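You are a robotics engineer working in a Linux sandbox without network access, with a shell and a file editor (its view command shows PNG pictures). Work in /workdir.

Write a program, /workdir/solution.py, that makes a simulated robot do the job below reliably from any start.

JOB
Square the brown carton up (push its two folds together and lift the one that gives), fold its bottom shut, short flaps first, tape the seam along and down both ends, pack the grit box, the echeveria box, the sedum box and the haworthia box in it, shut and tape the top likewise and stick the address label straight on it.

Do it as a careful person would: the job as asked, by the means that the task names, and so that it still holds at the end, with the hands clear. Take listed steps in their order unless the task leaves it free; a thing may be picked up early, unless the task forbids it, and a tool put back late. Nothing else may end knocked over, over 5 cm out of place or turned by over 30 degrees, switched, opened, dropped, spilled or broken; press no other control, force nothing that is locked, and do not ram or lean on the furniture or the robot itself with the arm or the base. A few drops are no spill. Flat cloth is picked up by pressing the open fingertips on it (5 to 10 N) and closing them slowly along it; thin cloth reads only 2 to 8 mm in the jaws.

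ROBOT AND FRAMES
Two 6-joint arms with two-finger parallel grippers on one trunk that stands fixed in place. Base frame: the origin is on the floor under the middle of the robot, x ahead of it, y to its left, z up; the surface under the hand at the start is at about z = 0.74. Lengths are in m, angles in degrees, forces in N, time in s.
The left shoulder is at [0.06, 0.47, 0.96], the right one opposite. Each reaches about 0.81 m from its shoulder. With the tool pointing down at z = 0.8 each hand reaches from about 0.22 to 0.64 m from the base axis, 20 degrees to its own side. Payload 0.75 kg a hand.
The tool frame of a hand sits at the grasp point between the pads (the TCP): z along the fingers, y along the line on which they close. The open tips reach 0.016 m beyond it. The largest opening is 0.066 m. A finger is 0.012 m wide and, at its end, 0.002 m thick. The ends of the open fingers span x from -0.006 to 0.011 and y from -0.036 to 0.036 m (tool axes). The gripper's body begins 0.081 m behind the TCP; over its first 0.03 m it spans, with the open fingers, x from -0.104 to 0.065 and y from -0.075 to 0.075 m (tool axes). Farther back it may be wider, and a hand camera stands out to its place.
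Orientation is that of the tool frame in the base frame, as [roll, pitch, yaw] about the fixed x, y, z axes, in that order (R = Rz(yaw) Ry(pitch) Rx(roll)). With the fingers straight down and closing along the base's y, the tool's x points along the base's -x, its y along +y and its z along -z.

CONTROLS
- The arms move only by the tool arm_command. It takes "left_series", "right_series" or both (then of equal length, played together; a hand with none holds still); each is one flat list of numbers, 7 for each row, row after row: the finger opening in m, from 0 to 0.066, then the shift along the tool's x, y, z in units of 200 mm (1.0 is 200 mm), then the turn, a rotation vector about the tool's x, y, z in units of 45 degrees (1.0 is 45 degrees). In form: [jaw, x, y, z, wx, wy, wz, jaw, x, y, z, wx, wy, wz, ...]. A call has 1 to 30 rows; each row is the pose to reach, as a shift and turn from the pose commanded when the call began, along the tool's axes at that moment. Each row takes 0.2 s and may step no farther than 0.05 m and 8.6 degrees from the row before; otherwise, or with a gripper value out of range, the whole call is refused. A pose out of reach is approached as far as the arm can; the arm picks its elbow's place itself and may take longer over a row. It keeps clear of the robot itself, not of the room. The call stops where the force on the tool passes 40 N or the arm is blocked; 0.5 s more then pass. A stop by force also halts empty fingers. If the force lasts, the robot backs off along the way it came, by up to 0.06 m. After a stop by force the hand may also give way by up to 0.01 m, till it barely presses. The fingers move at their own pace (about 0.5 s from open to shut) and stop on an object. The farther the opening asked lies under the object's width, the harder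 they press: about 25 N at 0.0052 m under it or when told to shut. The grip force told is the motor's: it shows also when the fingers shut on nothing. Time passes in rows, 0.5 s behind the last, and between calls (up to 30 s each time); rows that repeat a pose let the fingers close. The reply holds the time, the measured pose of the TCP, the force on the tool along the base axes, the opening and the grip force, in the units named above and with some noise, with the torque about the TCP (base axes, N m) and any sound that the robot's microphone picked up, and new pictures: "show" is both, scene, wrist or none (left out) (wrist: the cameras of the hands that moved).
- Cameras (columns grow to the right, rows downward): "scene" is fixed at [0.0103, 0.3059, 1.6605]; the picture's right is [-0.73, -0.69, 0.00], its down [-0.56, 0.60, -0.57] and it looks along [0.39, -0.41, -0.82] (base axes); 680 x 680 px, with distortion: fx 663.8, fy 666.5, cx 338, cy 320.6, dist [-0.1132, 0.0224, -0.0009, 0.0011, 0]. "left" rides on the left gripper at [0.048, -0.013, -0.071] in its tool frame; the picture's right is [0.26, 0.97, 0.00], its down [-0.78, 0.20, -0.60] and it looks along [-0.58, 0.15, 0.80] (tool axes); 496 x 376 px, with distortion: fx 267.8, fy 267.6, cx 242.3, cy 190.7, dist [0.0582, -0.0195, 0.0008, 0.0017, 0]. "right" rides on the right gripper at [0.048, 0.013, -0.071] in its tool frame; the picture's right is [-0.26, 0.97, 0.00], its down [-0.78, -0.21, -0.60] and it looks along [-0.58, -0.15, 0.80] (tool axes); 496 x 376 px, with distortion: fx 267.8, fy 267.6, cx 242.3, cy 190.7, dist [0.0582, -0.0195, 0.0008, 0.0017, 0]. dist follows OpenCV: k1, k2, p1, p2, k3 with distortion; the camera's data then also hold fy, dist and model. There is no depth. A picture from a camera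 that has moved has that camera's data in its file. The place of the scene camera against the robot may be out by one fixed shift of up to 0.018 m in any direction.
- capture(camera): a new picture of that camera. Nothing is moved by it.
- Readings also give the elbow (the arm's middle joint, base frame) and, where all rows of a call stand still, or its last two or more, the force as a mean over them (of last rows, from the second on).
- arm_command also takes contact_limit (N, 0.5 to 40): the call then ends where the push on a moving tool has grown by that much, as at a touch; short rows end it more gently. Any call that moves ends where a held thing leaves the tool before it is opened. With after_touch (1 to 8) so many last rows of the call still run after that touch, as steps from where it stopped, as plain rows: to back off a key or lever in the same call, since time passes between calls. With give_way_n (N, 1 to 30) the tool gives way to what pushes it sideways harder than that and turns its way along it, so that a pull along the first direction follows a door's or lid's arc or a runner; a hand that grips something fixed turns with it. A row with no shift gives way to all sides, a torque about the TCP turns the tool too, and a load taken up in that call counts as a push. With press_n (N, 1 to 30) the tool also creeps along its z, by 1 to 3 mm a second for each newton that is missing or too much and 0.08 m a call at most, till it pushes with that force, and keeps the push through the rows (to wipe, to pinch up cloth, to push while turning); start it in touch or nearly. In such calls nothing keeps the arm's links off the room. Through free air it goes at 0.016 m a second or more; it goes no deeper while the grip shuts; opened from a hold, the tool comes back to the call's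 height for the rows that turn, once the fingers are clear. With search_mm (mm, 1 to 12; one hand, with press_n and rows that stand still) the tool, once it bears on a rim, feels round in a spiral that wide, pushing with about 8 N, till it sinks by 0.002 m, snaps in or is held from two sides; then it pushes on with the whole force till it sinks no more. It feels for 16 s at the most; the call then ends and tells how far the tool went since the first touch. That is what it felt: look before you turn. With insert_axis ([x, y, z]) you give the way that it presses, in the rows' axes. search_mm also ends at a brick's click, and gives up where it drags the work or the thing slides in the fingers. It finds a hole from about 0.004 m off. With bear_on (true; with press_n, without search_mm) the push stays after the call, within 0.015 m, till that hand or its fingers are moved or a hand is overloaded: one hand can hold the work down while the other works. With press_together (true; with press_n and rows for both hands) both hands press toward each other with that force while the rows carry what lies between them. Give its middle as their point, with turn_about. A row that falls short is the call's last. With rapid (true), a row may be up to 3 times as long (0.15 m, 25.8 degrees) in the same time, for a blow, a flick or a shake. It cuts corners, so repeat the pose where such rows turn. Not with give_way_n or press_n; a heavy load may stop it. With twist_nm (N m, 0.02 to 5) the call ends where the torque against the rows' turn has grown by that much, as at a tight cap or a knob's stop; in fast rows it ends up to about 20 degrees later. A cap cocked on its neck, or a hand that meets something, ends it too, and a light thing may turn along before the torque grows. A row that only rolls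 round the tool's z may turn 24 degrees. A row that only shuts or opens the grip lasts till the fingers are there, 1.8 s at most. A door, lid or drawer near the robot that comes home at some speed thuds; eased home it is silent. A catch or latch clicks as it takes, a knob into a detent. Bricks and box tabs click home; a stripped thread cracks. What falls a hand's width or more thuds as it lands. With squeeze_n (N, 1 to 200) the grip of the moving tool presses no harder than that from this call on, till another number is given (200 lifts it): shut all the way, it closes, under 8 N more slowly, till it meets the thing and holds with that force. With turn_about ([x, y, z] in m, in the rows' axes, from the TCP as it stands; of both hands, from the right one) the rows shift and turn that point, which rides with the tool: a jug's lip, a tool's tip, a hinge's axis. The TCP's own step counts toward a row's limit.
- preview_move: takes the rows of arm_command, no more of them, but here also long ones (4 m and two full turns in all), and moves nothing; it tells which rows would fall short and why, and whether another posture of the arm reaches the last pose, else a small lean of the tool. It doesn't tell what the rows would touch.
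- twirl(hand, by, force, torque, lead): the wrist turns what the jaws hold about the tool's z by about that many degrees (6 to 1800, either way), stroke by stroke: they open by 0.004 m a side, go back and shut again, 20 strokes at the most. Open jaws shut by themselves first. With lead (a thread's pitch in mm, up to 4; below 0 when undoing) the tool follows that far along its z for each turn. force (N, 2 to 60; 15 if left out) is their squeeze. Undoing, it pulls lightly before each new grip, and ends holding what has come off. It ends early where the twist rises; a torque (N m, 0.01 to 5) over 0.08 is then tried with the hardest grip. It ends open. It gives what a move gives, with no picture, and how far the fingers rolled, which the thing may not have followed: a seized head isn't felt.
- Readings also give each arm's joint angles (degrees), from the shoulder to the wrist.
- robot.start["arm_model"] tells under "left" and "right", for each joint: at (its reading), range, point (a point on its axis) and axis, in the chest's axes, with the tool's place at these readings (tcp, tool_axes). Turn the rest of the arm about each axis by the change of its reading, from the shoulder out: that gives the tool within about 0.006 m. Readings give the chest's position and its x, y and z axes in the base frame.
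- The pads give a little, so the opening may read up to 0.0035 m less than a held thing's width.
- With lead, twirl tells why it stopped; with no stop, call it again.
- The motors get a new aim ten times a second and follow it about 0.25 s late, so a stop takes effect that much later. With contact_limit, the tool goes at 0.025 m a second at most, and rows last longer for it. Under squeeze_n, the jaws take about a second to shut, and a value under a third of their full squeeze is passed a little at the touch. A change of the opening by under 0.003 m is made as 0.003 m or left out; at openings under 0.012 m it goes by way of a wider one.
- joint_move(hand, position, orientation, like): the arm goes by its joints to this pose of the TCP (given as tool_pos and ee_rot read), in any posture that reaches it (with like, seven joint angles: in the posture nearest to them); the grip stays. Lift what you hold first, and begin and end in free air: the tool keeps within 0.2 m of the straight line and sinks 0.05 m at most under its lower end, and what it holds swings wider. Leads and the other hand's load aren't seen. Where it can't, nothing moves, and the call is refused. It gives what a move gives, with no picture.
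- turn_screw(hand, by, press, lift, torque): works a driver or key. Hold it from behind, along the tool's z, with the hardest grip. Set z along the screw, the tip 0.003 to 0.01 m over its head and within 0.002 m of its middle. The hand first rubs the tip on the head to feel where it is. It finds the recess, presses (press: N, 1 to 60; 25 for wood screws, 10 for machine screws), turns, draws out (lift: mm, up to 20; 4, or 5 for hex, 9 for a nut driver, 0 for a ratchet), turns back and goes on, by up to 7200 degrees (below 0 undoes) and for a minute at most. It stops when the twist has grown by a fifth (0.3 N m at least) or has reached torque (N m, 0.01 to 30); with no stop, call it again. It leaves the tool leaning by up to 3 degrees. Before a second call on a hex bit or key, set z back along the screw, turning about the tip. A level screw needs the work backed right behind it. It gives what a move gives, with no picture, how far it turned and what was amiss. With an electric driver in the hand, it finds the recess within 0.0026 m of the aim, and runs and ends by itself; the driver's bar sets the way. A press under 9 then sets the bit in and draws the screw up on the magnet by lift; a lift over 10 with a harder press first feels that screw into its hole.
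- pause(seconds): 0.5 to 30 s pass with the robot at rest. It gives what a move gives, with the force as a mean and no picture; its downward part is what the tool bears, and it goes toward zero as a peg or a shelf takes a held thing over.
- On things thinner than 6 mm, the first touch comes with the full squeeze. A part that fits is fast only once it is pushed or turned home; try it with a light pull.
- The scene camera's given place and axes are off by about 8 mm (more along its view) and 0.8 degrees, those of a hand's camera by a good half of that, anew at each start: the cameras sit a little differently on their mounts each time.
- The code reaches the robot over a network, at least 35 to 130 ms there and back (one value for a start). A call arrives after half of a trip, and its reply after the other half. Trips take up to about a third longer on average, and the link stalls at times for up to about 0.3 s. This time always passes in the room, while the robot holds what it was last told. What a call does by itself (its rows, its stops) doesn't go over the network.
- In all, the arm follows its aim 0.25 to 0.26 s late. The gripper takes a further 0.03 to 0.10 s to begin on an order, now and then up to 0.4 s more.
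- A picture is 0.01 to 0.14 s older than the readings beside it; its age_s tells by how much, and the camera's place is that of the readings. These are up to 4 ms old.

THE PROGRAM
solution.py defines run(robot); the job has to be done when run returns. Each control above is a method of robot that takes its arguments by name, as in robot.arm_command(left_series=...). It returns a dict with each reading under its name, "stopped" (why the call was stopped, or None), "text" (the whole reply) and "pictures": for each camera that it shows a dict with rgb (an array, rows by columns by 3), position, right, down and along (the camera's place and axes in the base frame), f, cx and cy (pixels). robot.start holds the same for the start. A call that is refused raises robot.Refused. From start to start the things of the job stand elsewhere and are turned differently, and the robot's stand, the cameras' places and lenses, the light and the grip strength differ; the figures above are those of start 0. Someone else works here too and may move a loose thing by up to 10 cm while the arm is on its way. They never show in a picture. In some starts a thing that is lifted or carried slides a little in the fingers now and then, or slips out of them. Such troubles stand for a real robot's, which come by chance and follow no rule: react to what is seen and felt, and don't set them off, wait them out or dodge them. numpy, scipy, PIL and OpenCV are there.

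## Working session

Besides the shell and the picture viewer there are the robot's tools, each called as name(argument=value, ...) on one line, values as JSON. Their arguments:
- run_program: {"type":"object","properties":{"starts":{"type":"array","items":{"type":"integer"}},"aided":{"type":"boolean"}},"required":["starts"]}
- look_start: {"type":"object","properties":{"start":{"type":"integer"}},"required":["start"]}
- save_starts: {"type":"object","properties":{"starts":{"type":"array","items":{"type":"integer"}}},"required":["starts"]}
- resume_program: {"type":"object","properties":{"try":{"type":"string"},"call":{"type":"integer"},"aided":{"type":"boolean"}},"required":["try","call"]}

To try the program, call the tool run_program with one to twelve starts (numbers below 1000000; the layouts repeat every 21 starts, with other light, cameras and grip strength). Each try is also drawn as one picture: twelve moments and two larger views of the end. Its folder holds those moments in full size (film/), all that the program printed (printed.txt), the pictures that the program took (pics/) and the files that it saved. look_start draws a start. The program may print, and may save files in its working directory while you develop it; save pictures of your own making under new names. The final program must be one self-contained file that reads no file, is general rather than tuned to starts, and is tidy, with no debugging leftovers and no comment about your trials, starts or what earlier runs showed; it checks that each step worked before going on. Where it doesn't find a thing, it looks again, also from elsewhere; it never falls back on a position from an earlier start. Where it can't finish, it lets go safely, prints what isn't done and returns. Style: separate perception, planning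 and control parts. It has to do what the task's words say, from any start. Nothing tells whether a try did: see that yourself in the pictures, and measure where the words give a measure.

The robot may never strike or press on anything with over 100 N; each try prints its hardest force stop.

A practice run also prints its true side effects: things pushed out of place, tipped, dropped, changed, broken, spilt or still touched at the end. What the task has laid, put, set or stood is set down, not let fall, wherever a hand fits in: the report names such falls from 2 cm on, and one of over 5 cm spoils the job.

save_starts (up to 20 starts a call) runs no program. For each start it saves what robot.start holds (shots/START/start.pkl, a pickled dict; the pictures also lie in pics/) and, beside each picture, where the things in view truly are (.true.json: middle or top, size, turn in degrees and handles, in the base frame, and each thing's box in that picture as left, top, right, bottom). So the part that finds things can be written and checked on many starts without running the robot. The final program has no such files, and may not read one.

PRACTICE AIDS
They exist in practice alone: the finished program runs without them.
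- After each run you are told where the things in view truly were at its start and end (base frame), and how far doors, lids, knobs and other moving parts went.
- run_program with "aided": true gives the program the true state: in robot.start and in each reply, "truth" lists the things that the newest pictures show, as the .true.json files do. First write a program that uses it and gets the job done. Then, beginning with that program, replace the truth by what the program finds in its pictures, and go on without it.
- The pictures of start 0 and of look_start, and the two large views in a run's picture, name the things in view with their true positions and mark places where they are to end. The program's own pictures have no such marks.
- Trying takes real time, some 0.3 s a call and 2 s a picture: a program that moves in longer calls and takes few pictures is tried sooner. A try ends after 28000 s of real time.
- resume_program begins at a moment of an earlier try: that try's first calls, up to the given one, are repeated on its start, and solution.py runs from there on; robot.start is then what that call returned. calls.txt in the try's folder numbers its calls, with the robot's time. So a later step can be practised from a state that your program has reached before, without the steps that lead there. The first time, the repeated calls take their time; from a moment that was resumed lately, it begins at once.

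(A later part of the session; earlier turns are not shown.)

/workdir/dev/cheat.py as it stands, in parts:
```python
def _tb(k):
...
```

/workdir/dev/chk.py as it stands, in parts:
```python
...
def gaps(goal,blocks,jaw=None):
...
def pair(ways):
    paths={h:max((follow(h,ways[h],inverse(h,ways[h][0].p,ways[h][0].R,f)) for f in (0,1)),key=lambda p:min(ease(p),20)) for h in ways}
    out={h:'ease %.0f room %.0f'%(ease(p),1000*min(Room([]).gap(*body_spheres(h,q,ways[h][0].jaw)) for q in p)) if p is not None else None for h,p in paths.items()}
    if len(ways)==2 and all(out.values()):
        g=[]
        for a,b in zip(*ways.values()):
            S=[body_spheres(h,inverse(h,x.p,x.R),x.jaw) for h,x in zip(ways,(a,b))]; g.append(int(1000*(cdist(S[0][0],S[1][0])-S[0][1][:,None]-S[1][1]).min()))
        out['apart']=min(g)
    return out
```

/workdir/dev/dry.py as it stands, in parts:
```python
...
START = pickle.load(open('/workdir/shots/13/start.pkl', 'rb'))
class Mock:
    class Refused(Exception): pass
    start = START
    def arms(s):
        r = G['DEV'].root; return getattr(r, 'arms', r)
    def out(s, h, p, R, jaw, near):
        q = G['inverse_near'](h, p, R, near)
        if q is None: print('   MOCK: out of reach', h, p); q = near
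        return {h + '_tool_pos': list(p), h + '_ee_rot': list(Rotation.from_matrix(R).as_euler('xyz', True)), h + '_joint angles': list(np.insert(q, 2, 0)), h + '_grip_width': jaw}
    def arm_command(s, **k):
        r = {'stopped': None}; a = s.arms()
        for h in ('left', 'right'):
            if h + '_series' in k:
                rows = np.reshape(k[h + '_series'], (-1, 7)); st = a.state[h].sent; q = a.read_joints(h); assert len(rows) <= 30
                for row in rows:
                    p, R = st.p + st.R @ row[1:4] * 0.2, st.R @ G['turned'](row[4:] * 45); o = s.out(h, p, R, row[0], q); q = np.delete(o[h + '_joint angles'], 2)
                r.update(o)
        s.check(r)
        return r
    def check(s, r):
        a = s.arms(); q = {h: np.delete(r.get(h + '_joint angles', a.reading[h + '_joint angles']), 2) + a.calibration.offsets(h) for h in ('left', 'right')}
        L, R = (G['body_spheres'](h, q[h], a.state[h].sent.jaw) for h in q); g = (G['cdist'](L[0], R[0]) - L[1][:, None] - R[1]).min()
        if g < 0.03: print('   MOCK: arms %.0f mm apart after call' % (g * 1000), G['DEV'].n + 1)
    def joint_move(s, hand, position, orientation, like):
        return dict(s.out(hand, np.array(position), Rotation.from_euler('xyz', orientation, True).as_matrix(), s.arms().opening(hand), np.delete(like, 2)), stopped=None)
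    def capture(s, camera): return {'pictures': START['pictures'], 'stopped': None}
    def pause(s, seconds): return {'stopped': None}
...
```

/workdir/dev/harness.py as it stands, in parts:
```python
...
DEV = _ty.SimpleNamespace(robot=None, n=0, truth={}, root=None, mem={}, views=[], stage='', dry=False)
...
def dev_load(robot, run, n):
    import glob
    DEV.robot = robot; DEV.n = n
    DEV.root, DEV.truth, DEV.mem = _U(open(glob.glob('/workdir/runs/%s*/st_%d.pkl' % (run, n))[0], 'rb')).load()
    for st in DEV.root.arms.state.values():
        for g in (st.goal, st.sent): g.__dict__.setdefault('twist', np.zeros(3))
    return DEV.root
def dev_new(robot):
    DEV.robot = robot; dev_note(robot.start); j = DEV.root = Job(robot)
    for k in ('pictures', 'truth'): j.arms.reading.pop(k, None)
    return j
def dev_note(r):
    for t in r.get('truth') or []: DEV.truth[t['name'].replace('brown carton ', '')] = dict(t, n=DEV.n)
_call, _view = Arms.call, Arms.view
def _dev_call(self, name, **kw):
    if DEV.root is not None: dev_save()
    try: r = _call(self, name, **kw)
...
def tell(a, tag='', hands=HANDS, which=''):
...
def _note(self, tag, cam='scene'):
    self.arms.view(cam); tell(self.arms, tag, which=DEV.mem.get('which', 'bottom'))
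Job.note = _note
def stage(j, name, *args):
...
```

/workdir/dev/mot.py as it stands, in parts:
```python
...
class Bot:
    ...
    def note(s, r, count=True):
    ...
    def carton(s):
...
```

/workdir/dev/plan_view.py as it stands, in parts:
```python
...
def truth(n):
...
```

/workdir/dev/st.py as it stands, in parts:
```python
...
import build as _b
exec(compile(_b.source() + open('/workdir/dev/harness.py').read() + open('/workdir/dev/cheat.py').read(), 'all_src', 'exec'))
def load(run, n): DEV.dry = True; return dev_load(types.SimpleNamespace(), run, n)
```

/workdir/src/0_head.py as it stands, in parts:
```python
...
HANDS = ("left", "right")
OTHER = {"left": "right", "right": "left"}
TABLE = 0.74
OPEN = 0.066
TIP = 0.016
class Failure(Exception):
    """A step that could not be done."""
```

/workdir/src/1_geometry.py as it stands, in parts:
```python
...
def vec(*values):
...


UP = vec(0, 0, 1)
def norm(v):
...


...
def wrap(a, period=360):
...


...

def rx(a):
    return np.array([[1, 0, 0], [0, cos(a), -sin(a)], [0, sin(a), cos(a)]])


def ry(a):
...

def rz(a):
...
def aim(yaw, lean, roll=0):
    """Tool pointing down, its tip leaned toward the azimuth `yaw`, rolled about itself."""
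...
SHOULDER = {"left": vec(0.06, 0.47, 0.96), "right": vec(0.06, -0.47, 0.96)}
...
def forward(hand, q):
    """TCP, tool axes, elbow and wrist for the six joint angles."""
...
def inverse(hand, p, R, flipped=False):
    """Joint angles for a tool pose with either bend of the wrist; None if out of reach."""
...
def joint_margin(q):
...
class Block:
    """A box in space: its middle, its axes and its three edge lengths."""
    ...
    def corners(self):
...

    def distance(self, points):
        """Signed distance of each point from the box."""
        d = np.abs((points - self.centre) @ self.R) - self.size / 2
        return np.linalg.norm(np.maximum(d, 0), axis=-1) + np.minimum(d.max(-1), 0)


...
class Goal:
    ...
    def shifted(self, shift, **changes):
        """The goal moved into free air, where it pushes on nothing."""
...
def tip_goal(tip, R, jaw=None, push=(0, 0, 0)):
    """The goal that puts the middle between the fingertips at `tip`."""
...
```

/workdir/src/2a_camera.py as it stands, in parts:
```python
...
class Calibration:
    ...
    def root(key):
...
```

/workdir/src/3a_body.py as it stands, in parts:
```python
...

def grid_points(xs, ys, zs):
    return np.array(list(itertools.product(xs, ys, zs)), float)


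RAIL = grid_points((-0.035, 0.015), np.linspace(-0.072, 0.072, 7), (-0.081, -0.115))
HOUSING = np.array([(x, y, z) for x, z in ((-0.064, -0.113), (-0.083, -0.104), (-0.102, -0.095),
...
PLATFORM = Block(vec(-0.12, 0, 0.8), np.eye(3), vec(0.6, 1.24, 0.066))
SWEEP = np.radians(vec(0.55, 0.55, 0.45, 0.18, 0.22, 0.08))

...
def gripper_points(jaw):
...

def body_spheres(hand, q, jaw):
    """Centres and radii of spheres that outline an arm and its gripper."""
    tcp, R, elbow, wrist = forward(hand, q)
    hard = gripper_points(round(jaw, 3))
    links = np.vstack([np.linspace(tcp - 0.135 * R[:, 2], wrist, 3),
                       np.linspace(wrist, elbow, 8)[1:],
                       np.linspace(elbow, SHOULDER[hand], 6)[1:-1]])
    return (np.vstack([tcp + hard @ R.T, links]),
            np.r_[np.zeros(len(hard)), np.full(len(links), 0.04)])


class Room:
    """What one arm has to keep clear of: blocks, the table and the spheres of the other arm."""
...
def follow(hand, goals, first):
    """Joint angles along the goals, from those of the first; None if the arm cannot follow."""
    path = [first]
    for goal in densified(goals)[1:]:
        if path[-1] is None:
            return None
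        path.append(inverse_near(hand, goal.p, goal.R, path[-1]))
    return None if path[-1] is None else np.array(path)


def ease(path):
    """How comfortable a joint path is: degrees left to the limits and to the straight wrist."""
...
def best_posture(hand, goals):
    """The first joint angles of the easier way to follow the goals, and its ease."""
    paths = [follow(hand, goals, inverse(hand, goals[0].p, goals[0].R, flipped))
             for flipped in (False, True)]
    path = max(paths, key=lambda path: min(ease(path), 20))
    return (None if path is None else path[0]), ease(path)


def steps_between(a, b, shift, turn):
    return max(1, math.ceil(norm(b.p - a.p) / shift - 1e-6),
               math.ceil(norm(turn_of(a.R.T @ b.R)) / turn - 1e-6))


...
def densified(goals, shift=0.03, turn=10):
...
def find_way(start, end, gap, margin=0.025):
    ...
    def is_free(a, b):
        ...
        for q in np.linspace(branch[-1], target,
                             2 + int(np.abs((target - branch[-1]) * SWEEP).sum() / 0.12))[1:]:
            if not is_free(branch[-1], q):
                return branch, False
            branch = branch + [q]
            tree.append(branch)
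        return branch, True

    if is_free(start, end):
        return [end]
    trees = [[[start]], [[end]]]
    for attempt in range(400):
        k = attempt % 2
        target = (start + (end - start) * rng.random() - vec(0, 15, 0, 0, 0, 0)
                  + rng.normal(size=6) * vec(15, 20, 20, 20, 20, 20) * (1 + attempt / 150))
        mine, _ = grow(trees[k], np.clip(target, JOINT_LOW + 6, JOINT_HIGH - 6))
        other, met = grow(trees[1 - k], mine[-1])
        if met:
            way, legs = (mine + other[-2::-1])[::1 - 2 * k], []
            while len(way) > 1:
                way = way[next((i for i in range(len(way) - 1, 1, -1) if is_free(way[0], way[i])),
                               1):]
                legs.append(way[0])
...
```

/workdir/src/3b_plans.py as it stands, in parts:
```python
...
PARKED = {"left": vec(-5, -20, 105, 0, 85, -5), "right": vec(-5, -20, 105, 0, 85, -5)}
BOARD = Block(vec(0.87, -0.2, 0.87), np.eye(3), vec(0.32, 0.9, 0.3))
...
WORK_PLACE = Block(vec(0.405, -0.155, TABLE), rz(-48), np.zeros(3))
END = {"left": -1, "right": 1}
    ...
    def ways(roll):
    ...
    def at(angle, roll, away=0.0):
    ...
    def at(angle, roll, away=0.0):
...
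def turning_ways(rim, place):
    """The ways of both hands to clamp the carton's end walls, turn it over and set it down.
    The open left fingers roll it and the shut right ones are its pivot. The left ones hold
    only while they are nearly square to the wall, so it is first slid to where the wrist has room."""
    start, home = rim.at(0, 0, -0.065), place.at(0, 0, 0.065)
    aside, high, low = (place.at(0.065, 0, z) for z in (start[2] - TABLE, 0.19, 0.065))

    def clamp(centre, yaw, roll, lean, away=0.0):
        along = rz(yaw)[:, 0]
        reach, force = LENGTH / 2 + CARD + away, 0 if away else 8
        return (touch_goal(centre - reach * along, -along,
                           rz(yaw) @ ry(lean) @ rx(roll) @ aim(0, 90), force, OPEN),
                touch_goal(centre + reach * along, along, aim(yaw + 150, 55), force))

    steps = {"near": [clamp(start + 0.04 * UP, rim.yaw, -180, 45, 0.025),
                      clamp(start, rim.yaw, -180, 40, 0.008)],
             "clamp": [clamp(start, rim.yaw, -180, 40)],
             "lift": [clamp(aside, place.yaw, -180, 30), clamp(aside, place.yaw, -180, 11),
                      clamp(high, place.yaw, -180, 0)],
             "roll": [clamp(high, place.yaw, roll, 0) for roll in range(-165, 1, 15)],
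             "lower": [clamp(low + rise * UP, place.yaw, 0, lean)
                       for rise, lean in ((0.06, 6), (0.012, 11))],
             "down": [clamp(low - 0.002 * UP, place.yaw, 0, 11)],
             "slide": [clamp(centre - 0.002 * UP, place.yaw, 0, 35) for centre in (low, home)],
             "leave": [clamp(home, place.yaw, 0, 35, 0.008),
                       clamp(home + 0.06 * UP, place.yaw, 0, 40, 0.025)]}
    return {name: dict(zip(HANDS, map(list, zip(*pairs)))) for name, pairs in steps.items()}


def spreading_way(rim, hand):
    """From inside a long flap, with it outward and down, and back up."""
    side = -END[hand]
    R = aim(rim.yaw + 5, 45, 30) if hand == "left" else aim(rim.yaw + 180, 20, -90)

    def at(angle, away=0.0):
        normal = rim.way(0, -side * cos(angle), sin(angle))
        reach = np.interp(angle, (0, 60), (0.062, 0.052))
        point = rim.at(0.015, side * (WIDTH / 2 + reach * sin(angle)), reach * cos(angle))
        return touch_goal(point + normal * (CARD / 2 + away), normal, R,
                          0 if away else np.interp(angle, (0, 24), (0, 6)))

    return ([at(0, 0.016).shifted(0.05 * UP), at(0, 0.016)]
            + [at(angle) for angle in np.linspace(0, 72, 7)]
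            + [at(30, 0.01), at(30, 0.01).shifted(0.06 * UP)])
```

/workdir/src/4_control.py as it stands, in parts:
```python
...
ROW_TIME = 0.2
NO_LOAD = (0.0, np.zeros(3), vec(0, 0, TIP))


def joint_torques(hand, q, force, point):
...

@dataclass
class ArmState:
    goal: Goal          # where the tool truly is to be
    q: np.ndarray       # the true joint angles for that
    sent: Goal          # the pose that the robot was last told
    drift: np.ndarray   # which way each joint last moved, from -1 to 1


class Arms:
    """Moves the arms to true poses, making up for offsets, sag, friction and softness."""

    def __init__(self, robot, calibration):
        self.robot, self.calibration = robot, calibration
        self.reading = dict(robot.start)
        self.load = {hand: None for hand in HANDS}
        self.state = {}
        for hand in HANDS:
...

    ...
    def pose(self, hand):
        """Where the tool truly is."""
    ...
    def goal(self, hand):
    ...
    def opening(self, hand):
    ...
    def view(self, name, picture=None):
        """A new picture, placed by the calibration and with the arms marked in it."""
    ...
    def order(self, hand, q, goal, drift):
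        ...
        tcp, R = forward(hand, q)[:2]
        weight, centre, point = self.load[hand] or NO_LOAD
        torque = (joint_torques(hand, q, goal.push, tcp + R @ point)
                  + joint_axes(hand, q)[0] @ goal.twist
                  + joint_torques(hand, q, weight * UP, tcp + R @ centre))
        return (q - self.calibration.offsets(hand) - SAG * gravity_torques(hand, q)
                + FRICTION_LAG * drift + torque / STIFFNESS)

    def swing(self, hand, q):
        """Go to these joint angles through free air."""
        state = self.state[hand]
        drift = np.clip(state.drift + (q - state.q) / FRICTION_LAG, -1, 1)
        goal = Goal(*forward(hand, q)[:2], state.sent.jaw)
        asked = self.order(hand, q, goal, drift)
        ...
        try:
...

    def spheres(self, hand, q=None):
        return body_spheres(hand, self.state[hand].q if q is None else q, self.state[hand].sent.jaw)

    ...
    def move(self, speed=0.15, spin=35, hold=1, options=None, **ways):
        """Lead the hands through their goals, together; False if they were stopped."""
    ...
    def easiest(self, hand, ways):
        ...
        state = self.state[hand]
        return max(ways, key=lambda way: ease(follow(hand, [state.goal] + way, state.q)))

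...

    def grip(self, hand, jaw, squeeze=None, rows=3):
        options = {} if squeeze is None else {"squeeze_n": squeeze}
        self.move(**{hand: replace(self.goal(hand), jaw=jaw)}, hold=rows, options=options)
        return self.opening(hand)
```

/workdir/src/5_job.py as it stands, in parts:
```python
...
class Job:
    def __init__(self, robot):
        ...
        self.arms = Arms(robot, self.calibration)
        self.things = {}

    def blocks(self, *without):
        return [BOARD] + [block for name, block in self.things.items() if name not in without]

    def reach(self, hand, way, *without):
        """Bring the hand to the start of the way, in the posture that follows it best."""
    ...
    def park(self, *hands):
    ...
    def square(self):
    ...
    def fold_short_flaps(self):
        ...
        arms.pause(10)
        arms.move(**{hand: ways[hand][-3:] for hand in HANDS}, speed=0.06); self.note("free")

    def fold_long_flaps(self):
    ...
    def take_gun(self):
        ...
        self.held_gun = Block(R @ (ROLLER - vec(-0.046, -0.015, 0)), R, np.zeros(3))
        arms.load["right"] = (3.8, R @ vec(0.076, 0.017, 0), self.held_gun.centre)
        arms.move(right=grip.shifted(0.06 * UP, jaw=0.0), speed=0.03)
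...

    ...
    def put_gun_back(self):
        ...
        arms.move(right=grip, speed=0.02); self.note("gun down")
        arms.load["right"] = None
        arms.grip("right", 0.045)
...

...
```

resume_program(try="043_start13", call=264, aided=true)

```text
start 13: the program ran to its end; ended at 484 s after 67 calls; force stops 0; side effects: none; picture: runs/048_start13/film.png
truly, at the start (base frame, m): brown carton middle [0.43, -0.155, 0.742], turned -90.0 degrees; grit box middle [0.615, -0.047, 0.756], turned 151.0 degrees; brown carton inside top [0.388, -0.155, 0.818], turned -90.0 degrees; echeveria box middle [0.28, 0.183, 0.76], turned 100.0 degrees; sedum box middle [0.469, 0.041, 0.76], turned 115.0 degrees; haworthia box middle [0.427, 0.211, 0.76], turned -160.0 degrees; address label middle [0.578, 0.07, 0.815], turned -90.0 degrees; brown carton left bottom flap middle [0.348, -0.12, 0.748], turned to 0.0 degrees (shut 90.0, open 0.0); brown carton front bottom flap middle [0.344, -0.155, 0.742], turned to 0.0 degrees (shut 90.0, open 0.0); brown carton left wall middle [0.43, -0.12, 0.748], turned to 2.0 degrees (shut 90.0, open 0.0); brown carton left top flap middle [0.512, -0.12, 0.748], turned to 0.0 degrees (shut 90.0, open 0.0); brown carton back bottom flap middle [0.344, -0.305, 0.751], turned to 0.0 degrees (shut 90.0, open 0.0); brown carton front top flap middle [0.516, -0.155, 0.742], turned to 0.0 degrees (shut 90.0, open 0.0); brown carton back wall middle [0.43, -0.305, 0.751], turned to 178.0 degrees (shut 90.0, open 0.0); brown carton right bottom flap middle [0.347, -0.34, 0.744], turned to -0.0 degrees (shut 90.0, open 0.0); brown carton right wall middle [0.43, -0.34, 0.744], turned to 2.0 degrees (shut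 90.0, open 0.0)
truly, at the end (base frame, m): brown carton middle [0.466, -0.095, 0.79], turned -45.0 degrees; grit box middle [0.615, -0.047, 0.756], turned 151.0 degrees; brown carton inside top [0.412, -0.15, 0.748], turned -45.0 degrees; echeveria box middle [0.28, 0.183, 0.76], turned 100.0 degrees; sedum box middle [0.482, 0.076, 0.76], turned 124.0 degrees; haworthia box middle [0.427, 0.211, 0.76], turned -160.0 degrees; address label middle [0.578, 0.07, 0.815], turned -90.0 degrees; brown carton back top flap middle [0.336, -0.216, 0.867], turned to -39.6 degrees (shut 90.0, open 0.0); red tape gun middle [0.474, -0.555, 0.769], turned 9.0 degrees; brown carton right top flap middle [0.489, -0.227, 0.872], turned to 0.1 degrees (shut 90.0, open 0.0); brown carton back wall middle [0.353, -0.199, 0.79], turned to 87.7 degrees (shut 90.0, open 0.0); brown carton right wall middle [0.488, -0.227, 0.79], turned to 92.3 degrees (shut 90.0, open 0.0)
truly, parts that move: brown carton left bottom flap turns from 90 (shut) to 0 (open) degrees: 0 at the start, 0 to 90 on the way, 89.9 at the end; brown carton front bottom flap turns from 90 (shut) to 0 (open) degrees: 0 at the start, 0 to 90.3 on the way, 90.2 at the end; brown carton left wall turns from 90 (shut) to 0 (open) degrees: 2 at the start, 2 to 92.3 on the way, 92.3 at the end; brown carton left top flap turns from 90 (shut) to 0 (open) degrees: 0 at the start, 0 to 3.9 on the way, 3.9 at the end; brown carton back bottom flap turns from 90 (shut) to 0 (open) degrees: 0 at the start, 0 to 90.3 on the way, 90.2 at the end; brown carton front top flap turns from 90 (shut) to 0 (open) degrees: 0 at the start, -81 to 0.1 on the way, -45.8 at the end; brown carton back wall turns from 90 (shut) to 0 (open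) degrees: 178 at the start, 87.7 to 178 on the way, 87.7 at the end; brown carton right bottom flap turns from 90 (shut) to 0 (open) degrees: -0 at the start, -0 to 90 on the way, 89.9 at the end
== turn_over at call 264, t=395
275 near L e[-1 -3  4] F[0 0 2] R e[ 2 -1  2] F[1 0 1] [ 0.415 -0.158  0.864] yaw -47 Z[-0.  0. -1.] btf=1? ftf=0 ltf=4? lw=92 rtf=0
277 clamp L e[-1  1  1] F[-9 12  3] R e[-1  0 -4] F[12 -6 -2] [ 0.414 -0.155  0.864] yaw -49 Z[-0.  0. -1.] btf=1? ftf=0 ltf=4? lw=92 rtf=0
279 lift L e[ 0 -1 -8] F[-4  2 -4] R e[ 0 -2 -2] F[ 6 -6 -3] [ 0.45  -0.204  0.934] yaw -50 Z[-0.03  0.06 -1.  ] btf=1 ftf=0 ltf=4? lw=92 rtf=0
282 roll L e[ 2  1 -3] F[-3  3 -4] R e[-1 -2 -1] F[ 6 -6 -2] [ 0.452 -0.197  0.897] yaw -45 Z[ 0.03 -0.05  1.  ] btf=1 ftf=0 ltf=4 lw=92 rtf=0
284 lower L e[0 0 4] F[-8 11  3] R e[ 0 -1  1] F[ 1 -6  2] [ 0.452 -0.199  0.792] yaw -45 Z[ 0.01 -0.01  1.  ] btf=1 ftf=0? ltf=4 lw=92 rtf=0
286 down L e[ 2 -3 14] F[-10  15   8] R e[ 2 -3  2] F[ 1 -6  5] [ 0.453 -0.202  0.79 ] yaw -45 Z[-0.  0.  1.] btf=1 ftf=0? ltf=4 lw=92 rtf=0
288 slide L e[ 1 -1 -2] F[-2  0 -4] R e[-1 -2 -2] F[10 -6 -4] [ 0.407 -0.152  0.791] yaw -45 Z[-0.01  0.01  1.  ] btf=1 ftf=0? ltf=4 lw=92 rtf=0
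290 leave L e[ 1  2 -2] F[ 1 -3 -3] R e[-1  2 -1] F[-1  0 -4] [ 0.406 -0.151  0.79 ] yaw -45 Z[-0.  0.  1.] btf=1 ftf=0 ltf=4 lw=92 rtf=0
300 standing L e[-1  1  1] F[-3  5 -1] R e[-1  0 -2] F[-1  0  1] [ 0.406 -0.151  0.79 ] yaw -45 Z[-0.  0.  1.] btf=1 ftf=0 ltf=4 lw=92 rtf=0
== spread_flaps at call 300, t=442
310 inside L e[-1 -1  7] F[ 1 -2  2] R e[-1 -1  0] F[2 0 2] [ 0.406 -0.151  0.79 ] yaw -45 Z[-0.  0.  1.] btf=1 ftf=0 ltf=4 lw=92 rtf=0
318 out L e[-4 -2 -6] F[ 0 -4  7] R e[-1  0  1] F[0 0 8] [ 0.408 -0.149  0.79 ] yaw -46 Z[-0.  0.  1.] btf=-70 ftf=-78 ltf=4 lw=92 rtf=0
321 free L e[-1  0 -5] F[ 1  0 -3] R e[ 1 -1 -2] F[ 2  0 -2] [ 0.41  -0.148  0.79 ] yaw -45 Z[-0.  0.  1.] btf=-40 ftf=-46 ltf=4 lw=92 rtf=0
331 parked L e[-1  0  0] F[ 3 -1  1] R e[ 1  1 -3] F[-2  1 -3] [ 0.41  -0.148  0.79 ] yaw -45 Z[-0.  0.  1.] btf=-40 ftf=-46? ltf=4? lw=92? rtf=0
end at call 331 real 96 s
```

```bash
cd /workdir
python3 - <<'E'
p='src/3b_plans.py'; s=open(p).read()
s=s.replace("start, home = rim.at(0, 0, -0.065), place.at(0, 0, 0.065)","start, home = rim.at(0, 0, -0.06), place.at(0, 0, 0.063)").replace("(start[2] - TABLE, 0.19, 0.065)","(start[2] - TABLE, 0.18, 0.063)").replace("0 if away else 8\n","0 if away else 9\n")
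s=s.replace("""            + [at(angle) for angle in np.linspace(0, 72, 7)]
            + [at(30, 0.01), at(30, 0.01).shifted(0.06 * UP)])""","""            + [at(angle) for angle in np.linspace(0, most, 7)]
            + [at(0.4 * most, 0.01), at(0.4 * most, 0.01).shifted(0.06 * UP)])""")
s=s.replace("""    side = -END[hand]
    R = aim""","""    side, most = -END[hand], 45 if hand == "left" else 72
    R = aim""")
open(p,'w').write(s)

p='src/3a_body.py'; s=open(p).read()
s=s.replace('''def body_spheres(hand, q, jaw):
    """Centres and radii of spheres that outline an arm and its gripper."""
    tcp, R, elbow, wrist = forward(hand, q)
    hard = gripper_points(round(jaw, 3))
''','''def body_spheres(hand, q, jaw, cargo=np.zeros((0, 3))):
    """Centres and radii of spheres that outline an arm, its gripper and what that holds."""
    tcp, R, elbow, wrist = forward(hand, q)
    hard = np.vstack([gripper_points(round(jaw, 3)), cargo])
''')
s=s.replace('''    if is_free(start, end):
        return [end]
''','''    if is_free(start, end):
        return [end]
    for first, last in sorted(itertools.product((0, 8, 16, 24), repeat=2), key=sum)[1:]:
        way = [start, start - first * SHOULDER_LIFT, end - last * SHOULDER_LIFT, end]
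        if all(map(is_free, way, way[1:])):
            return [b for a, b in zip(way, way[1:]) if (a != b).any()]
''')
s=s.replace("- vec(0, 15, 0, 0, 0, 0)","- 15 * SHOULDER_LIFT")
s=s.replace("SWEEP = np.radians","SHOULDER_LIFT = vec(0, 1, 0, 0, 0, 0)\nSWEEP = np.radians")
s=s.replace('''def steps_between''','''def merit(hand, way, room, spaced=False):
    """How well the arm follows the goals clear of the room: 1 at best, under 0 if it cannot.
    Goals that are `spaced` closely enough are checked without those between them."""
    best = -math.inf
    for flipped in (False, True):
        first = inverse(hand, way[0].p, way[0].R, flipped)
        if best < 1 and joint_margin(first) > 5:
            path = follow(hand, way if spaced else densified(way), first)
            if ease(path) > max(0, 10 * best):
                gap = min(room.gap(*body_spheres(hand, q, way[0].jaw)) for q in path)
                best = max(best, min(1, ease(path) / 10, (gap - 0.003) / 0.012))
    return best


def steps_between''')
s=s.replace("    for goal in densified(goals)[1:]:\n        if path","    for goal in goals[1:]:\n        if path")
s=s.replace("paths = [follow(hand, goals, inverse(","paths = [follow(hand, densified(goals), inverse(")
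open(p,'w').write(s)

p='src/4_control.py'; s=open(p).read()
s=s.replace("follow(hand, [state.goal] + way, state.q)","follow(hand, densified([state.goal] + way), state.q)")
s=s.replace("""        self.load = {hand: None for hand in HANDS}
""","""        self.load = {hand: Load() for hand in HANDS}
""")
s=s.replace("""NO_LOAD = (0.0, np.zeros(3), vec(0, 0, TIP))
""","")
s=s.replace('''@dataclass
class ArmState:''','''@dataclass
class Load:
    """What a hand holds, in the tool's axes."""
    weight: float = 0.0
    centre: np.ndarray = field(default_factory=lambda: np.zeros(3))
    point: np.ndarray = field(default_factory=lambda: vec(0, 0, TIP))      # where it pushes
    outline: np.ndarray = field(default_factory=lambda: np.zeros((0, 3)))


@dataclass
class ArmState:''')
s=s.replace("""        weight, centre, point = self.load[hand] or NO_LOAD
        torque = (joint_torques(hand, q, goal.push, tcp + R @ point)""","""        load = self.load[hand]
        torque = (joint_torques(hand, q, goal.push, tcp + R @ load.point)""")
s=s.replace("weight * UP, tcp + R @ centre))\n        return","load.weight * UP, tcp + R @ load.centre))\n        return")
s=s.replace("""        return body_spheres(hand, self.state[hand].q if q is None else q, self.state[hand].sent.jaw)""","""        state = self.state[hand]
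        return body_spheres(hand, state.q if q is None else q, state.sent.jaw,
                            self.load[hand].outline)""")
open(p,'w').write(s)

p='src/5_job.py'; s=open(p).read()
s=s.replace('arms.load["right"] = (3.8,','arms.load["right"] = Load(3.8,').replace('arms.load["right"] = None','arms.load["right"] = Load()')
open(p,'w').write(s)

p='src/1_geometry.py'; s=open(p).read()
s=s.replace('''    def distance(self, points):''','''    def lattice(self, spacing=0.03):
        """Points that fill the box, no farther apart than this."""
        steps = [np.linspace(-s / 2, s / 2, 1 + math.ceil(s / spacing)) for s in self.size]
        return self.centre + grid_points(*steps) @ self.R.T

    def distance(self, points):''')
s=s.replace('''def rx(a):''','''def grid_points(*axes):
    return np.array(list(itertools.product(*axes)), float)


def rx(a):''')
open(p,'w').write(s)
p='src/3a_body.py'; s=open(p).read()
s=s.replace('''def grid_points(xs, ys, zs):
    return np.array(list(itertools.product(xs, ys, zs)), float)


''','')
open(p,'w').write(s)
p='dev/chk.py'; s=open(p).read()
s=s.replace("follow(h,ways[h],inverse","follow(h,densified(ways[h]),inverse")
open(p,'w').write(s)
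p='dev/harness.py'; s=open(p).read()
s=s.replace("    return DEV.root\n","    a = DEV.root.arms; a.load = {h: l if isinstance(l, Load) else Load(*(l or ())) for h, l in a.load.items()}\n    return DEV.root\n",1)
open(p,'w').write(s)
E
cat > src/2b_things.py <<'E'
# ----------------------------------------------------------------------------
# Perception: the things of the job
# ----------------------------------------------------------------------------

LENGTH, WIDTH, HEIGHT, FLAP, CARD = 0.22, 0.15, 0.096, 0.075, 0.0035
BOX_SIZES = {"grit": vec(0.075, 0.045, 0.032), "echeveria": vec(0.085, 0.05, 0.04),
             "sedum": vec(0.085, 0.05, 0.04), "haworthia": vec(0.085, 0.05, 0.04)}
ROLLER = vec(0.1415, -0.0505, 0)
RIGHT, FAR, LEFT, NEAR = range(4)


@dataclass
class Carton:
    """The opened carton. Its rim has x along the long walls and z out of the mouth."""
    rim: Block
    flaps: np.ndarray = field(default_factory=lambda: np.zeros(4))   # how far each leans in
    skew: float = 0.0
    depth: float = HEIGHT + FLAP

    def plates(self):
        """The four walls, then the four flaps round the mouth."""
        walls, flaps = [], []
        for side, lean in enumerate(self.flaps):
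            short = side in (RIGHT, LEFT)
            axes = self.rim.R @ rz(90 * side + self.skew * short)
            out = self.rim.R @ rz(90 * side + self.skew * (not short))[:, 0]
            hinge = self.rim.centre + out * (LENGTH if short else WIDTH) / 2
            span = WIDTH if short else LENGTH
            walls.append(Block(hinge - axes[:, 2] * self.depth / 2, axes,
                               vec(CARD, span + CARD, self.depth)))
            axes = axes @ ry(-lean)
            flaps.append(Block(hinge + axes[:, 2] * FLAP / 2, axes, vec(CARD, span - CARD, FLAP)))
        return walls + flaps
E
cat > src/3c_boxes.py <<'E'
# ----------------------------------------------------------------------------
# Planning: where and how the boxes are taken and put
# ----------------------------------------------------------------------------

@dataclass(frozen=True)
class Grasp:
    """The fingers across a box's width: which way round, how leaned along it, how tilted
    across it, and how far from its middle."""
    flip: float
    lean: float
    tilt: float = 0.0
    offset: float = 0.0

    def way(self, box):
        axes = box.R @ rz(self.flip)
        R = axes @ rx(self.tilt) @ aim(0, self.lean)
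        down = tip_goal(box.centre + axes[:, 0] * self.offset + 0.001 * R[:, 2], R, OPEN)
        return [down.shifted(0.025 * UP - 0.05 * R[:, 2]), down]

    def held(self, size):
        """The box in the tool's axes, once the fingers have drawn it square."""
        down = replace(self, tilt=0).way(Block(np.zeros(3), np.eye(3), size))[-1]
        return Block(-down.p @ down.R, down.R.T, size)


PACKING_LEAN = -6
MOVING_GRASPS = {Grasp(flip, lean, tilt): abs(lean) / 150 + abs(tilt) / 35
                 for flip in (0, 180) for tilt in (0, 12, -12, 24, -24)
                 for lean in (0, 10, 20, 30, 40, 50, 58, -10, -20, -30)}
PACKING_GRASPS = {Grasp(flip, PACKING_LEAN + more, 0, 0.011): abs(more) / 30
                  for flip in (0, 180) for more in (0, -7, 7, -14, 14)}


def rated_grasps(hand, box, grasps, room):
    """The grasps that the hand can take, each with its merit less its cost, best first."""
    merits = {grasp: merit(hand, grasp.way(box), room, True) for grasp in grasps}
    return sorted(((value - grasps[grasp], grasp) for grasp, value in merits.items() if value > 0),
                  key=lambda pair: -pair[0])


def free_spots(size, table, room, xs, ys, margin):
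    """Places on the table where a box stands clear of the room."""
    spots = (Block(vec(x, y, TABLE + size[2] / 2), rz(yaw), size)
             for x, y, yaw in grid_points(xs, ys, range(0, 180, 15))
             if table.distance(vec(x, y, table.centre[2])) < -0.035)
    return [spot for spot in spots if room.gap(spot.lattice(), 0, table=False) > margin]


def handover_spots(size, table, room):
    """Places from which the right hand can pack a box, each with its merit."""
    rated = ((rated_grasps("right", spot, PACKING_GRASPS, room), spot)
             for spot in free_spots(size, table, room, np.arange(0.29, 0.5, 0.02),
                                    np.arange(0.01, 0.14, 0.02), 0.02))
    return [(grasps[0][0], spot) for grasps, spot in rated if grasps]


def best_transfer(box, spots, room):
    """The hand, grasp and place that best take a box to one of the rated spots; or None."""
    best, best_value = None, -math.inf
    spots = sorted(spots, key=lambda pair: -pair[0])
    for hand in HANDS:
        for value, grasp in rated_grasps(hand, box, MOVING_GRASPS, room)[:10]:
            for worth, spot in spots:
                if value + worth < best_value + 0.02:
                    break
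                for place in (spot, replace(spot, R=spot.R @ rz(180))):
                    landing = merit(hand, replace(grasp, tilt=0).way(place), room, True)
                    total = value + worth + landing - 1 - abs(wrap(place.yaw - box.yaw)) / 900
                    if landing > 0 and total > best_value:
                        best, best_value = (hand, grasp, place), total
    return best


def packing_way(rim, slot, held):
    """From over the carton down to one of its four places. The fingers widen toward the hand,
    so it tilts to the middle, with its camera's housing that way too."""
    end = (1, -1)[slot % 2]
    y, tilt = (0.035, 16) if slot < 2 else (-0.019, -4)
    R = rim.R @ rx(tilt) @ aim(90 + 90 * end, PACKING_LEAN)
    down = tip_goal(rim.at(0.039 * end, y, 0), R, 0.0)
    down.p[2] = TABLE + 2 * CARD - (held.corners() @ R[2]).min()
    return [down.shifted(rim.way(-0.015 * end, -0.7 * y, 0.185)),
            down.shifted(rim.way(-0.005 * end, -0.4 * y, 0.1)),
            down.shifted(rim.way(0, -0.1 * y, 0.04)), down]
E
cat dev/build.py
cat > tmp/c.py <<'E'
from chk import *
import time
j=load('048',331)
print(j.rim, j.things.keys())
C=Carton(j.rim, vec(0,-25,0,-40), depth=.1)
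for slot in range(4):
  for g in (Grasp(0,-6,0,.011),Grasp(0,-20,0,.011),Grasp(0,8,0,.011)):
    size=list(BOX_SIZES.values())[slot]; held=g.held(size)
    w=packing_way(j.rim,slot,held)
    print(slot,g.lean,pair({'right':w}), 'box', ((w[-1].p+held.corners()@w[-1].R.T-j.rim.centre)@j.rim.R*1000).round().min(0),((w[-1].p+held.corners()@w[-1].R.T-j.rim.centre)@j.rim.R*1000).round().max(0))
    if g.lean==-6:
        G=np.array([gaps(x,C.plates(),.058) for x in densified(w,.01)]); print('   ',G.min(0).tolist())
for edge in (.25,.28,.31,.34):
    table=Block(vec(edge+.4,-.2,.24),np.eye(3),vec(.8,1.3,1))
    C=Carton(Block(WORK_PLACE.at(0,0,.1),WORK_PLACE.R,0), vec(0,-25,0,-40), depth=.1)
    t=time.time(); S=handover_spots(BOX_SIZES['sedum'],table,Room(C.plates()+[BOARD])); S.sort(key=lambda p:-p[0])
    print(edge,len(S),'%.1fs'%(time.time()-t),[(round(v,2),*s.centre[:2].round(2).tolist(),round(s.yaw)) for v,s in S[:6]])
E
./py tmp/c.py
```

```text
import glob, sys
def source(): return '\n\n'.join(open(f).read().rstrip('\n') + '\n' for f in sorted(glob.glob('/workdir/src/*.py')))
if __name__ == '__main__':
    text = source()
    for extra in sys.argv[1:]: text += '\n\n' + open(extra).read()
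    open('/workdir/solution.py', 'w').write(text); compile(text, 'solution.py', 'exec')
Block(centre=array([ 0.406, -0.151,  0.84 ]), R=array([[ 0.7071,  0.7071,  0.    ],
       [-0.7071,  0.7071,  0.    ],
       [ 0.    ,  0.    ,  1.    ]]), size=array([0., 0., 0.])) dict_keys(['grit', 'echeveria', 'sedum', 'haworthia', 'gun', 'feeder', 'label', 'carton'])
0 -6 {'right': 'ease 27 room 27'} box [ 12.   9. -93.] [ 87.  61. -50.]
    [[46, 2, 111, 22, 46, 2, 108, 23, 18], [22, 34, 38, 9, 13, 8, 15, 9, 96]]
0 -20 {'right': 'ease 28 room 38'} box [  9.   7. -93.] [ 90.  64. -33.]
0 8 {'right': 'ease 28 room 32'} box [  9.   6. -93.] [ 90.  62. -33.]
1 -6 {'right': 'ease 28 room 31'} box [-92.   5. -93.] [ -7.  64. -41.]
    [[111, 3, 46, 24, 108, 3, 46, 24, 23], [41, 38, 26, 10, 15, 10, 13, 10, 100]]
1 -20 {'right': 'ease 29 room 43'} box [-96.   3. -93.] [ -3.  68. -22.]
1 8 {'right': 'ease 29 room 38'} box [-96.   2. -93.] [ -3.  66. -22.]
2 -6 {'right': 'ease 28 room 27'} box [  7. -45. -93.] [ 92.   7. -50.]
    [[46, 25, 112, 1, 46, 25, 109, 1, 25], [29, 19, 43, 24, 13, 16, 15, 5, 115]]
2 -20 {'right': 'ease 29 room 40'} box [  3. -46. -93.] [ 96.   8. -30.]
2 8 {'right': 'ease 29 room 34'} box [  3. -46. -93.] [ 96.   8. -30.]
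3 -6 {'right': 'ease 28 room 27'} box [-92. -45. -93.] [ -7.   7. -50.]
    [[112, 25, 46, 1, 109, 25, 46, 1, 25], [43, 19, 29, 24, 15, 16, 13, 5, 115]]
3 -20 {'right': 'ease 30 room 40'} box [-96. -46. -93.] [ -3.   8. -30.]
3 8 {'right': 'ease 29 room 34'} box [-96. -46. -93.] [ -3.   8. -30.]
0.25 229 1.1s [(1.0, 0.29, 0.01, 0), (1.0, 0.29, 0.01, 15), (1.0, 0.29, 0.01, 30), (1.0, 0.29, 0.01, 105), (1.0, 0.29, 0.01, 120), (1.0, 0.29, 0.01, 135)]
0.28 101 0.6s [(1.0, 0.33, 0.03, 0), (1.0, 0.33, 0.05, 30), (0.95, 0.33, 0.03, 165), (0.94, 0.33, 0.05, 45), (0.89, 0.33, 0.05, 15), (0.8, 0.33, 0.03, 15)]
0.31 58 0.5s [(0.77, 0.35, 0.05, 15), (0.77, 0.35, 0.07, 45), (0.63, 0.35, 0.07, 30), (0.61, 0.35, 0.03, 0), (0.53, 0.35, 0.09, 45), (0.53, 0.37, 0.07, 30)]
0.34 13 0.3s [(0.2, 0.39, 0.07, 30), (0.02, 0.39, 0.07, 15), (-0.04, 0.41, 0.07, 45), (-0.06, 0.39, 0.05, 0), (-0.08, 0.39, 0.09, 30), (-0.15, 0.39, 0.03, 165)]
```

```bash
cd /workdir; python3 - <<'E'
p='src/4_control.py'; s=open(p).read()
s=s.replace("""        state = self.state[hand]
        return body_spheres(hand, state.q if q is None else q, state.sent.jaw,
                            self.load[hand].outline)""","""        return body_spheres(hand, self.state[hand].q if q is None else q, self.opening(hand),
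                            self.load[hand].outline)""")
s=s.replace("""    def grip(self, hand, jaw, squeeze=None, rows=3):
        options = {} if squeeze is None else {"squeeze_n": squeeze}
        self.move(**{hand: replace(self.goal(hand), jaw=jaw)}, hold=rows, options=options)
""","""    def grip(self, hand, jaw, squeeze=200, rows=3):
        self.move(**{hand: replace(self.goal(hand), jaw=jaw)}, hold=rows,
                  options={"squeeze_n": squeeze})
""")
open(p,'w').write(s)

p='src/5_job.py'; s=open(p).read()
s=s.replace("""        return [BOARD] + [block for name, block in self.things.items() if name not in without]
""","""        plates = self.carton.plates() if self.carton and "carton" not in without else []
        return [BOARD] + plates + [b for name, b in self.things.items() if name not in without]

    @property
    def rim(self):
        return self.carton.rim
""")
s=s.replace("        self.things = {}\n","        self.things = {}\n        self.carton = None\n",1)
s=s.replace("""speed=0.06); self.note("free")
""","""speed=0.06); self.note("free")
""")
s+='''        self.carton.flaps[[FAR, NEAR]] = -25, -40

    def take_box(self, hand, name, grasp):
        """Lift the box; False if it was not where it had been, or did not stay in the fingers."""
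        arms, planned = self.arms, self.things[name]
        self.make_way(hand)
        self.reach(hand, grasp.way(planned))
        box = self.see_box(name, hand)
        if norm(box.centre - planned.centre) > 0.015 or abs(wrap(box.yaw - planned.yaw)) > 12:
            return False
        way = grasp.way(box)
        arms.move(**{hand: way}, speed=0.08); self.note("at box", hand)
        if arms.grip(hand, 0.0, BOX_SQUEEZE, 6) > box.size[1] - 0.008:
            held = grasp.held(box.size)
            arms.load[hand] = Load(1.2, held.centre, outline=held.lattice())
            arms.move(**{hand: replace(way[0], jaw=0.0)}, speed=0.08); self.note("lifted %.4f" % arms.opening(hand), hand)
            if self.holds(hand, box.size[1]):
                return True
        self.let_go(hand, way[0])
        return False

    def holds(self, hand, width):
        return abs(self.arms.opening(hand) - width + 0.001) < 0.005

    def let_go(self, hand, *way, jaw=OPEN):
        self.arms.grip(hand, jaw)
        self.arms.load[hand] = Load()
        self.arms.move(**{hand: [replace(goal, jaw=jaw) for goal in way]}, speed=0.1)

    def make_way(self, hand):
        """Draw the other arm back."""
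        if np.abs(self.arms.state[OTHER[hand]].q - PARKED[OTHER[hand]]).max() > 5:
            self.park(OTHER[hand])

    def put_box(self, hand, name, way, jaw):
        """Set the held box down at the way's end; False if it was lost before."""
        arms, way = self.arms, [replace(goal, jaw=0.0) for goal in way]
        self.reach(hand, way, name)
        arms.move(**{hand: way[:-1] + [way[-1].shifted(0.01 * UP)]}, speed=0.1)
        arms.move(**{hand: way[-1]}, speed=0.03); self.note("down", hand)
        held = self.holds(hand, self.things[name].size[1])
        self.let_go(hand, *way[-2::-1], jaw=jaw); self.note("free", hand)
        return held

    def transfer(self, name, spots):
        """Take a box to the best of the rated spots; False if no hand can."""
        plan = best_transfer(self.things[name], spots, Room(self.blocks(name)))
        if plan is not None:
            hand, grasp, place = plan; print("   transfer", name, hand, grasp, place.centre, round(place.yaw))
            if (self.take_box(hand, name, grasp)
                    and self.put_box(hand, name, replace(grasp, tilt=0).way(place), OPEN)):
                self.things[name] = place
        return plan is not None

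    def pack_box(self, slot, name):
        for _ in range(6):
            box, room = self.things[name], Room(self.blocks(name))
            grasps = rated_grasps("right", box, PACKING_GRASPS, room)
            if grasps:
                grasp = grasps[0][1]; print("   pack", name, grasps[0])
                way = packing_way(self.rim, slot, grasp.held(box.size))
                if (self.take_box("right", name, grasp)
                        and self.put_box("right", name, way, box.size[1] + 0.008)):
                    del self.things[name]
                    return
            elif not (self.transfer(name, handover_spots(box.size, self.table, room))
                      or self.transfer(name, spare_spots(box, self.table, room))):
                break
        raise Failure(f"the {name} box could not be packed")

    def pack(self):
        for slot, name in enumerate(BOX_SIZES):
            self.pack_box(slot, name)
'''
open(p,'w').write(s)

p='src/3c_boxes.py'; s=open(p).read()
s=s.replace('''def best_transfer''','''def spare_spots(box, table, room):
    """Places to keep a box, rated by how near they are to it and to the left hand."""
    spots = free_spots(box.size, table, room, np.arange(0.29, 0.6, 0.03),
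                       np.arange(0.02, 0.45, 0.03), 0.03)
    return [(-norm(spot.centre - box.centre) - 2 * max(0.5, norm(spot.centre - SHOULDER["left"])),
             spot) for spot in spots]


def best_transfer''')
s=s.replace("PACKING_LEAN = -6\n","BOX_SQUEEZE, PACKING_LEAN = 10, -6\n")
open(p,'w').write(s)

p='dev/harness.py'; s=open(p).read()
s=s.replace("""    return DEV.root
""","""    j = DEV.root
    if 'carton' not in j.__dict__:
        j.carton = None
        if 'rim' in j.__dict__:
            rim = j.__dict__.pop('rim'); j.carton = Carton(rim, depth=rim.centre[2] - TABLE); j.things.pop('carton', None)
    j.__dict__.setdefault('table', Block(vec(0.65, -0.2, 0.24), np.eye(3), vec(0.8, 1.3, 1)))
    return DEV.root
""",1)
s=s.replace("""    self.arms.view(cam); tell(self.arms, tag, which=DEV.mem.get('which', 'bottom'))
""","""    self.arms.view('scene'); tell(self.arms, tag, HANDS if cam == 'scene' else [cam], which=DEV.mem.get('which', 'bottom'))
    if cam != 'scene' and not DEV.dry: print('      ', *['%s %s %d %d' % (k[:4], np.round((vec(*t['centre']) - self.rim.centre) @ self.rim.R * 1000).astype(int), wrap(t['yaw'] - self.rim.yaw, 180), t['tilt']) for k, t in DEV.truth.items() if k.endswith(' box') and t['n'] == DEV.n and self.carton and norm(vec(*t['centre']) - self.arms.pose(cam).p) < 0.25])
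""")
open(p,'w').write(s)
open('dev/cheat.py','a').write('''
def _see_box(self, name, hand):
    self.arms.view(hand); old = self.things[name]
    if DEV.dry: return old
    b = _tb(name + ' box'); b.R = rz(old.yaw + wrap(b.yaw - old.yaw, 180)); print('   box', name, 'off', ((b.centre - old.centre) * 1000).round(), round(wrap(b.yaw - old.yaw)), DEV.truth[name + ' box']['n'] == DEV.n)
    self.things[name] = b; return b
Job.see_box = _see_box
''')
p='dev/dry.py'; s=open(p).read()
s=s.replace("h + '_grip_width': jaw}","h + '_grip_width': jaw or s.width}")
s=s.replace("    start = START\n","    start = START; width = 0.0\n")
s=s.replace("r = {'stopped': None}; a = s.arms()\n","r = {'stopped': None}; a = s.arms()\n        if 'squeeze_n' in k: s.width = 0.0465 if k['squeeze_n'] < 100 else 0.0\n")
open(p,'w').write(s)
E
cat > tmp/e.py <<'E'
def trial(robot):
    j = dev_load(robot, '048', 331); j.carton.flaps[[FAR, NEAR]] = -46, -40
    j.things['sedum'] = _tb('sedum box'); j.carton.rim = Block(vec(.409, -.149, .84), rz(-45), np.zeros(3))
    stage(j, 'pack')
    j.park(); j.note('parked')
E
time ./go 30
```

```text
== pack at call 331, t=484
end at call 331 real 1 s
Traceback (most recent call last):
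  File "/workdir/dev/dry.py", line 38, in <module>
    G['run'](Mock()); print('dry run ok, calls up to', G['DEV'].n)
    ~~~~~~~~^^^^^^^^
  File "/workdir/solution.py", line 1569, in run
    try: trial(robot)
         ~~~~~^^^^^^^
  File "/workdir/solution.py", line 1625, in trial
    stage(j, 'pack')
    ~~~~~^^^^^^^^^^^
  File "/workdir/solution.py", line 1566, in stage
    DEV.stage = name; print('== %s at call %d, t=%.0f' % (name, DEV.n, j.arms.reading['time'])); return getattr(j, name)(*args)
                                                                                                        ~~~~~~~~~~~~~~~~^^^^^^^
  File "/workdir/solution.py", line 1501, in pack
    self.pack_box(slot, name)
    ~~~~~~~~~~~~~^^^^^^^^^^^^
  File "/workdir/solution.py", line 1497, in pack_box
    raise Failure(f"the {name} box could not be packed")
<run_path>.Failure: the grit box could not be packed
real	0m1.948s
user	0m1.789s
sys	0m0.073s
```

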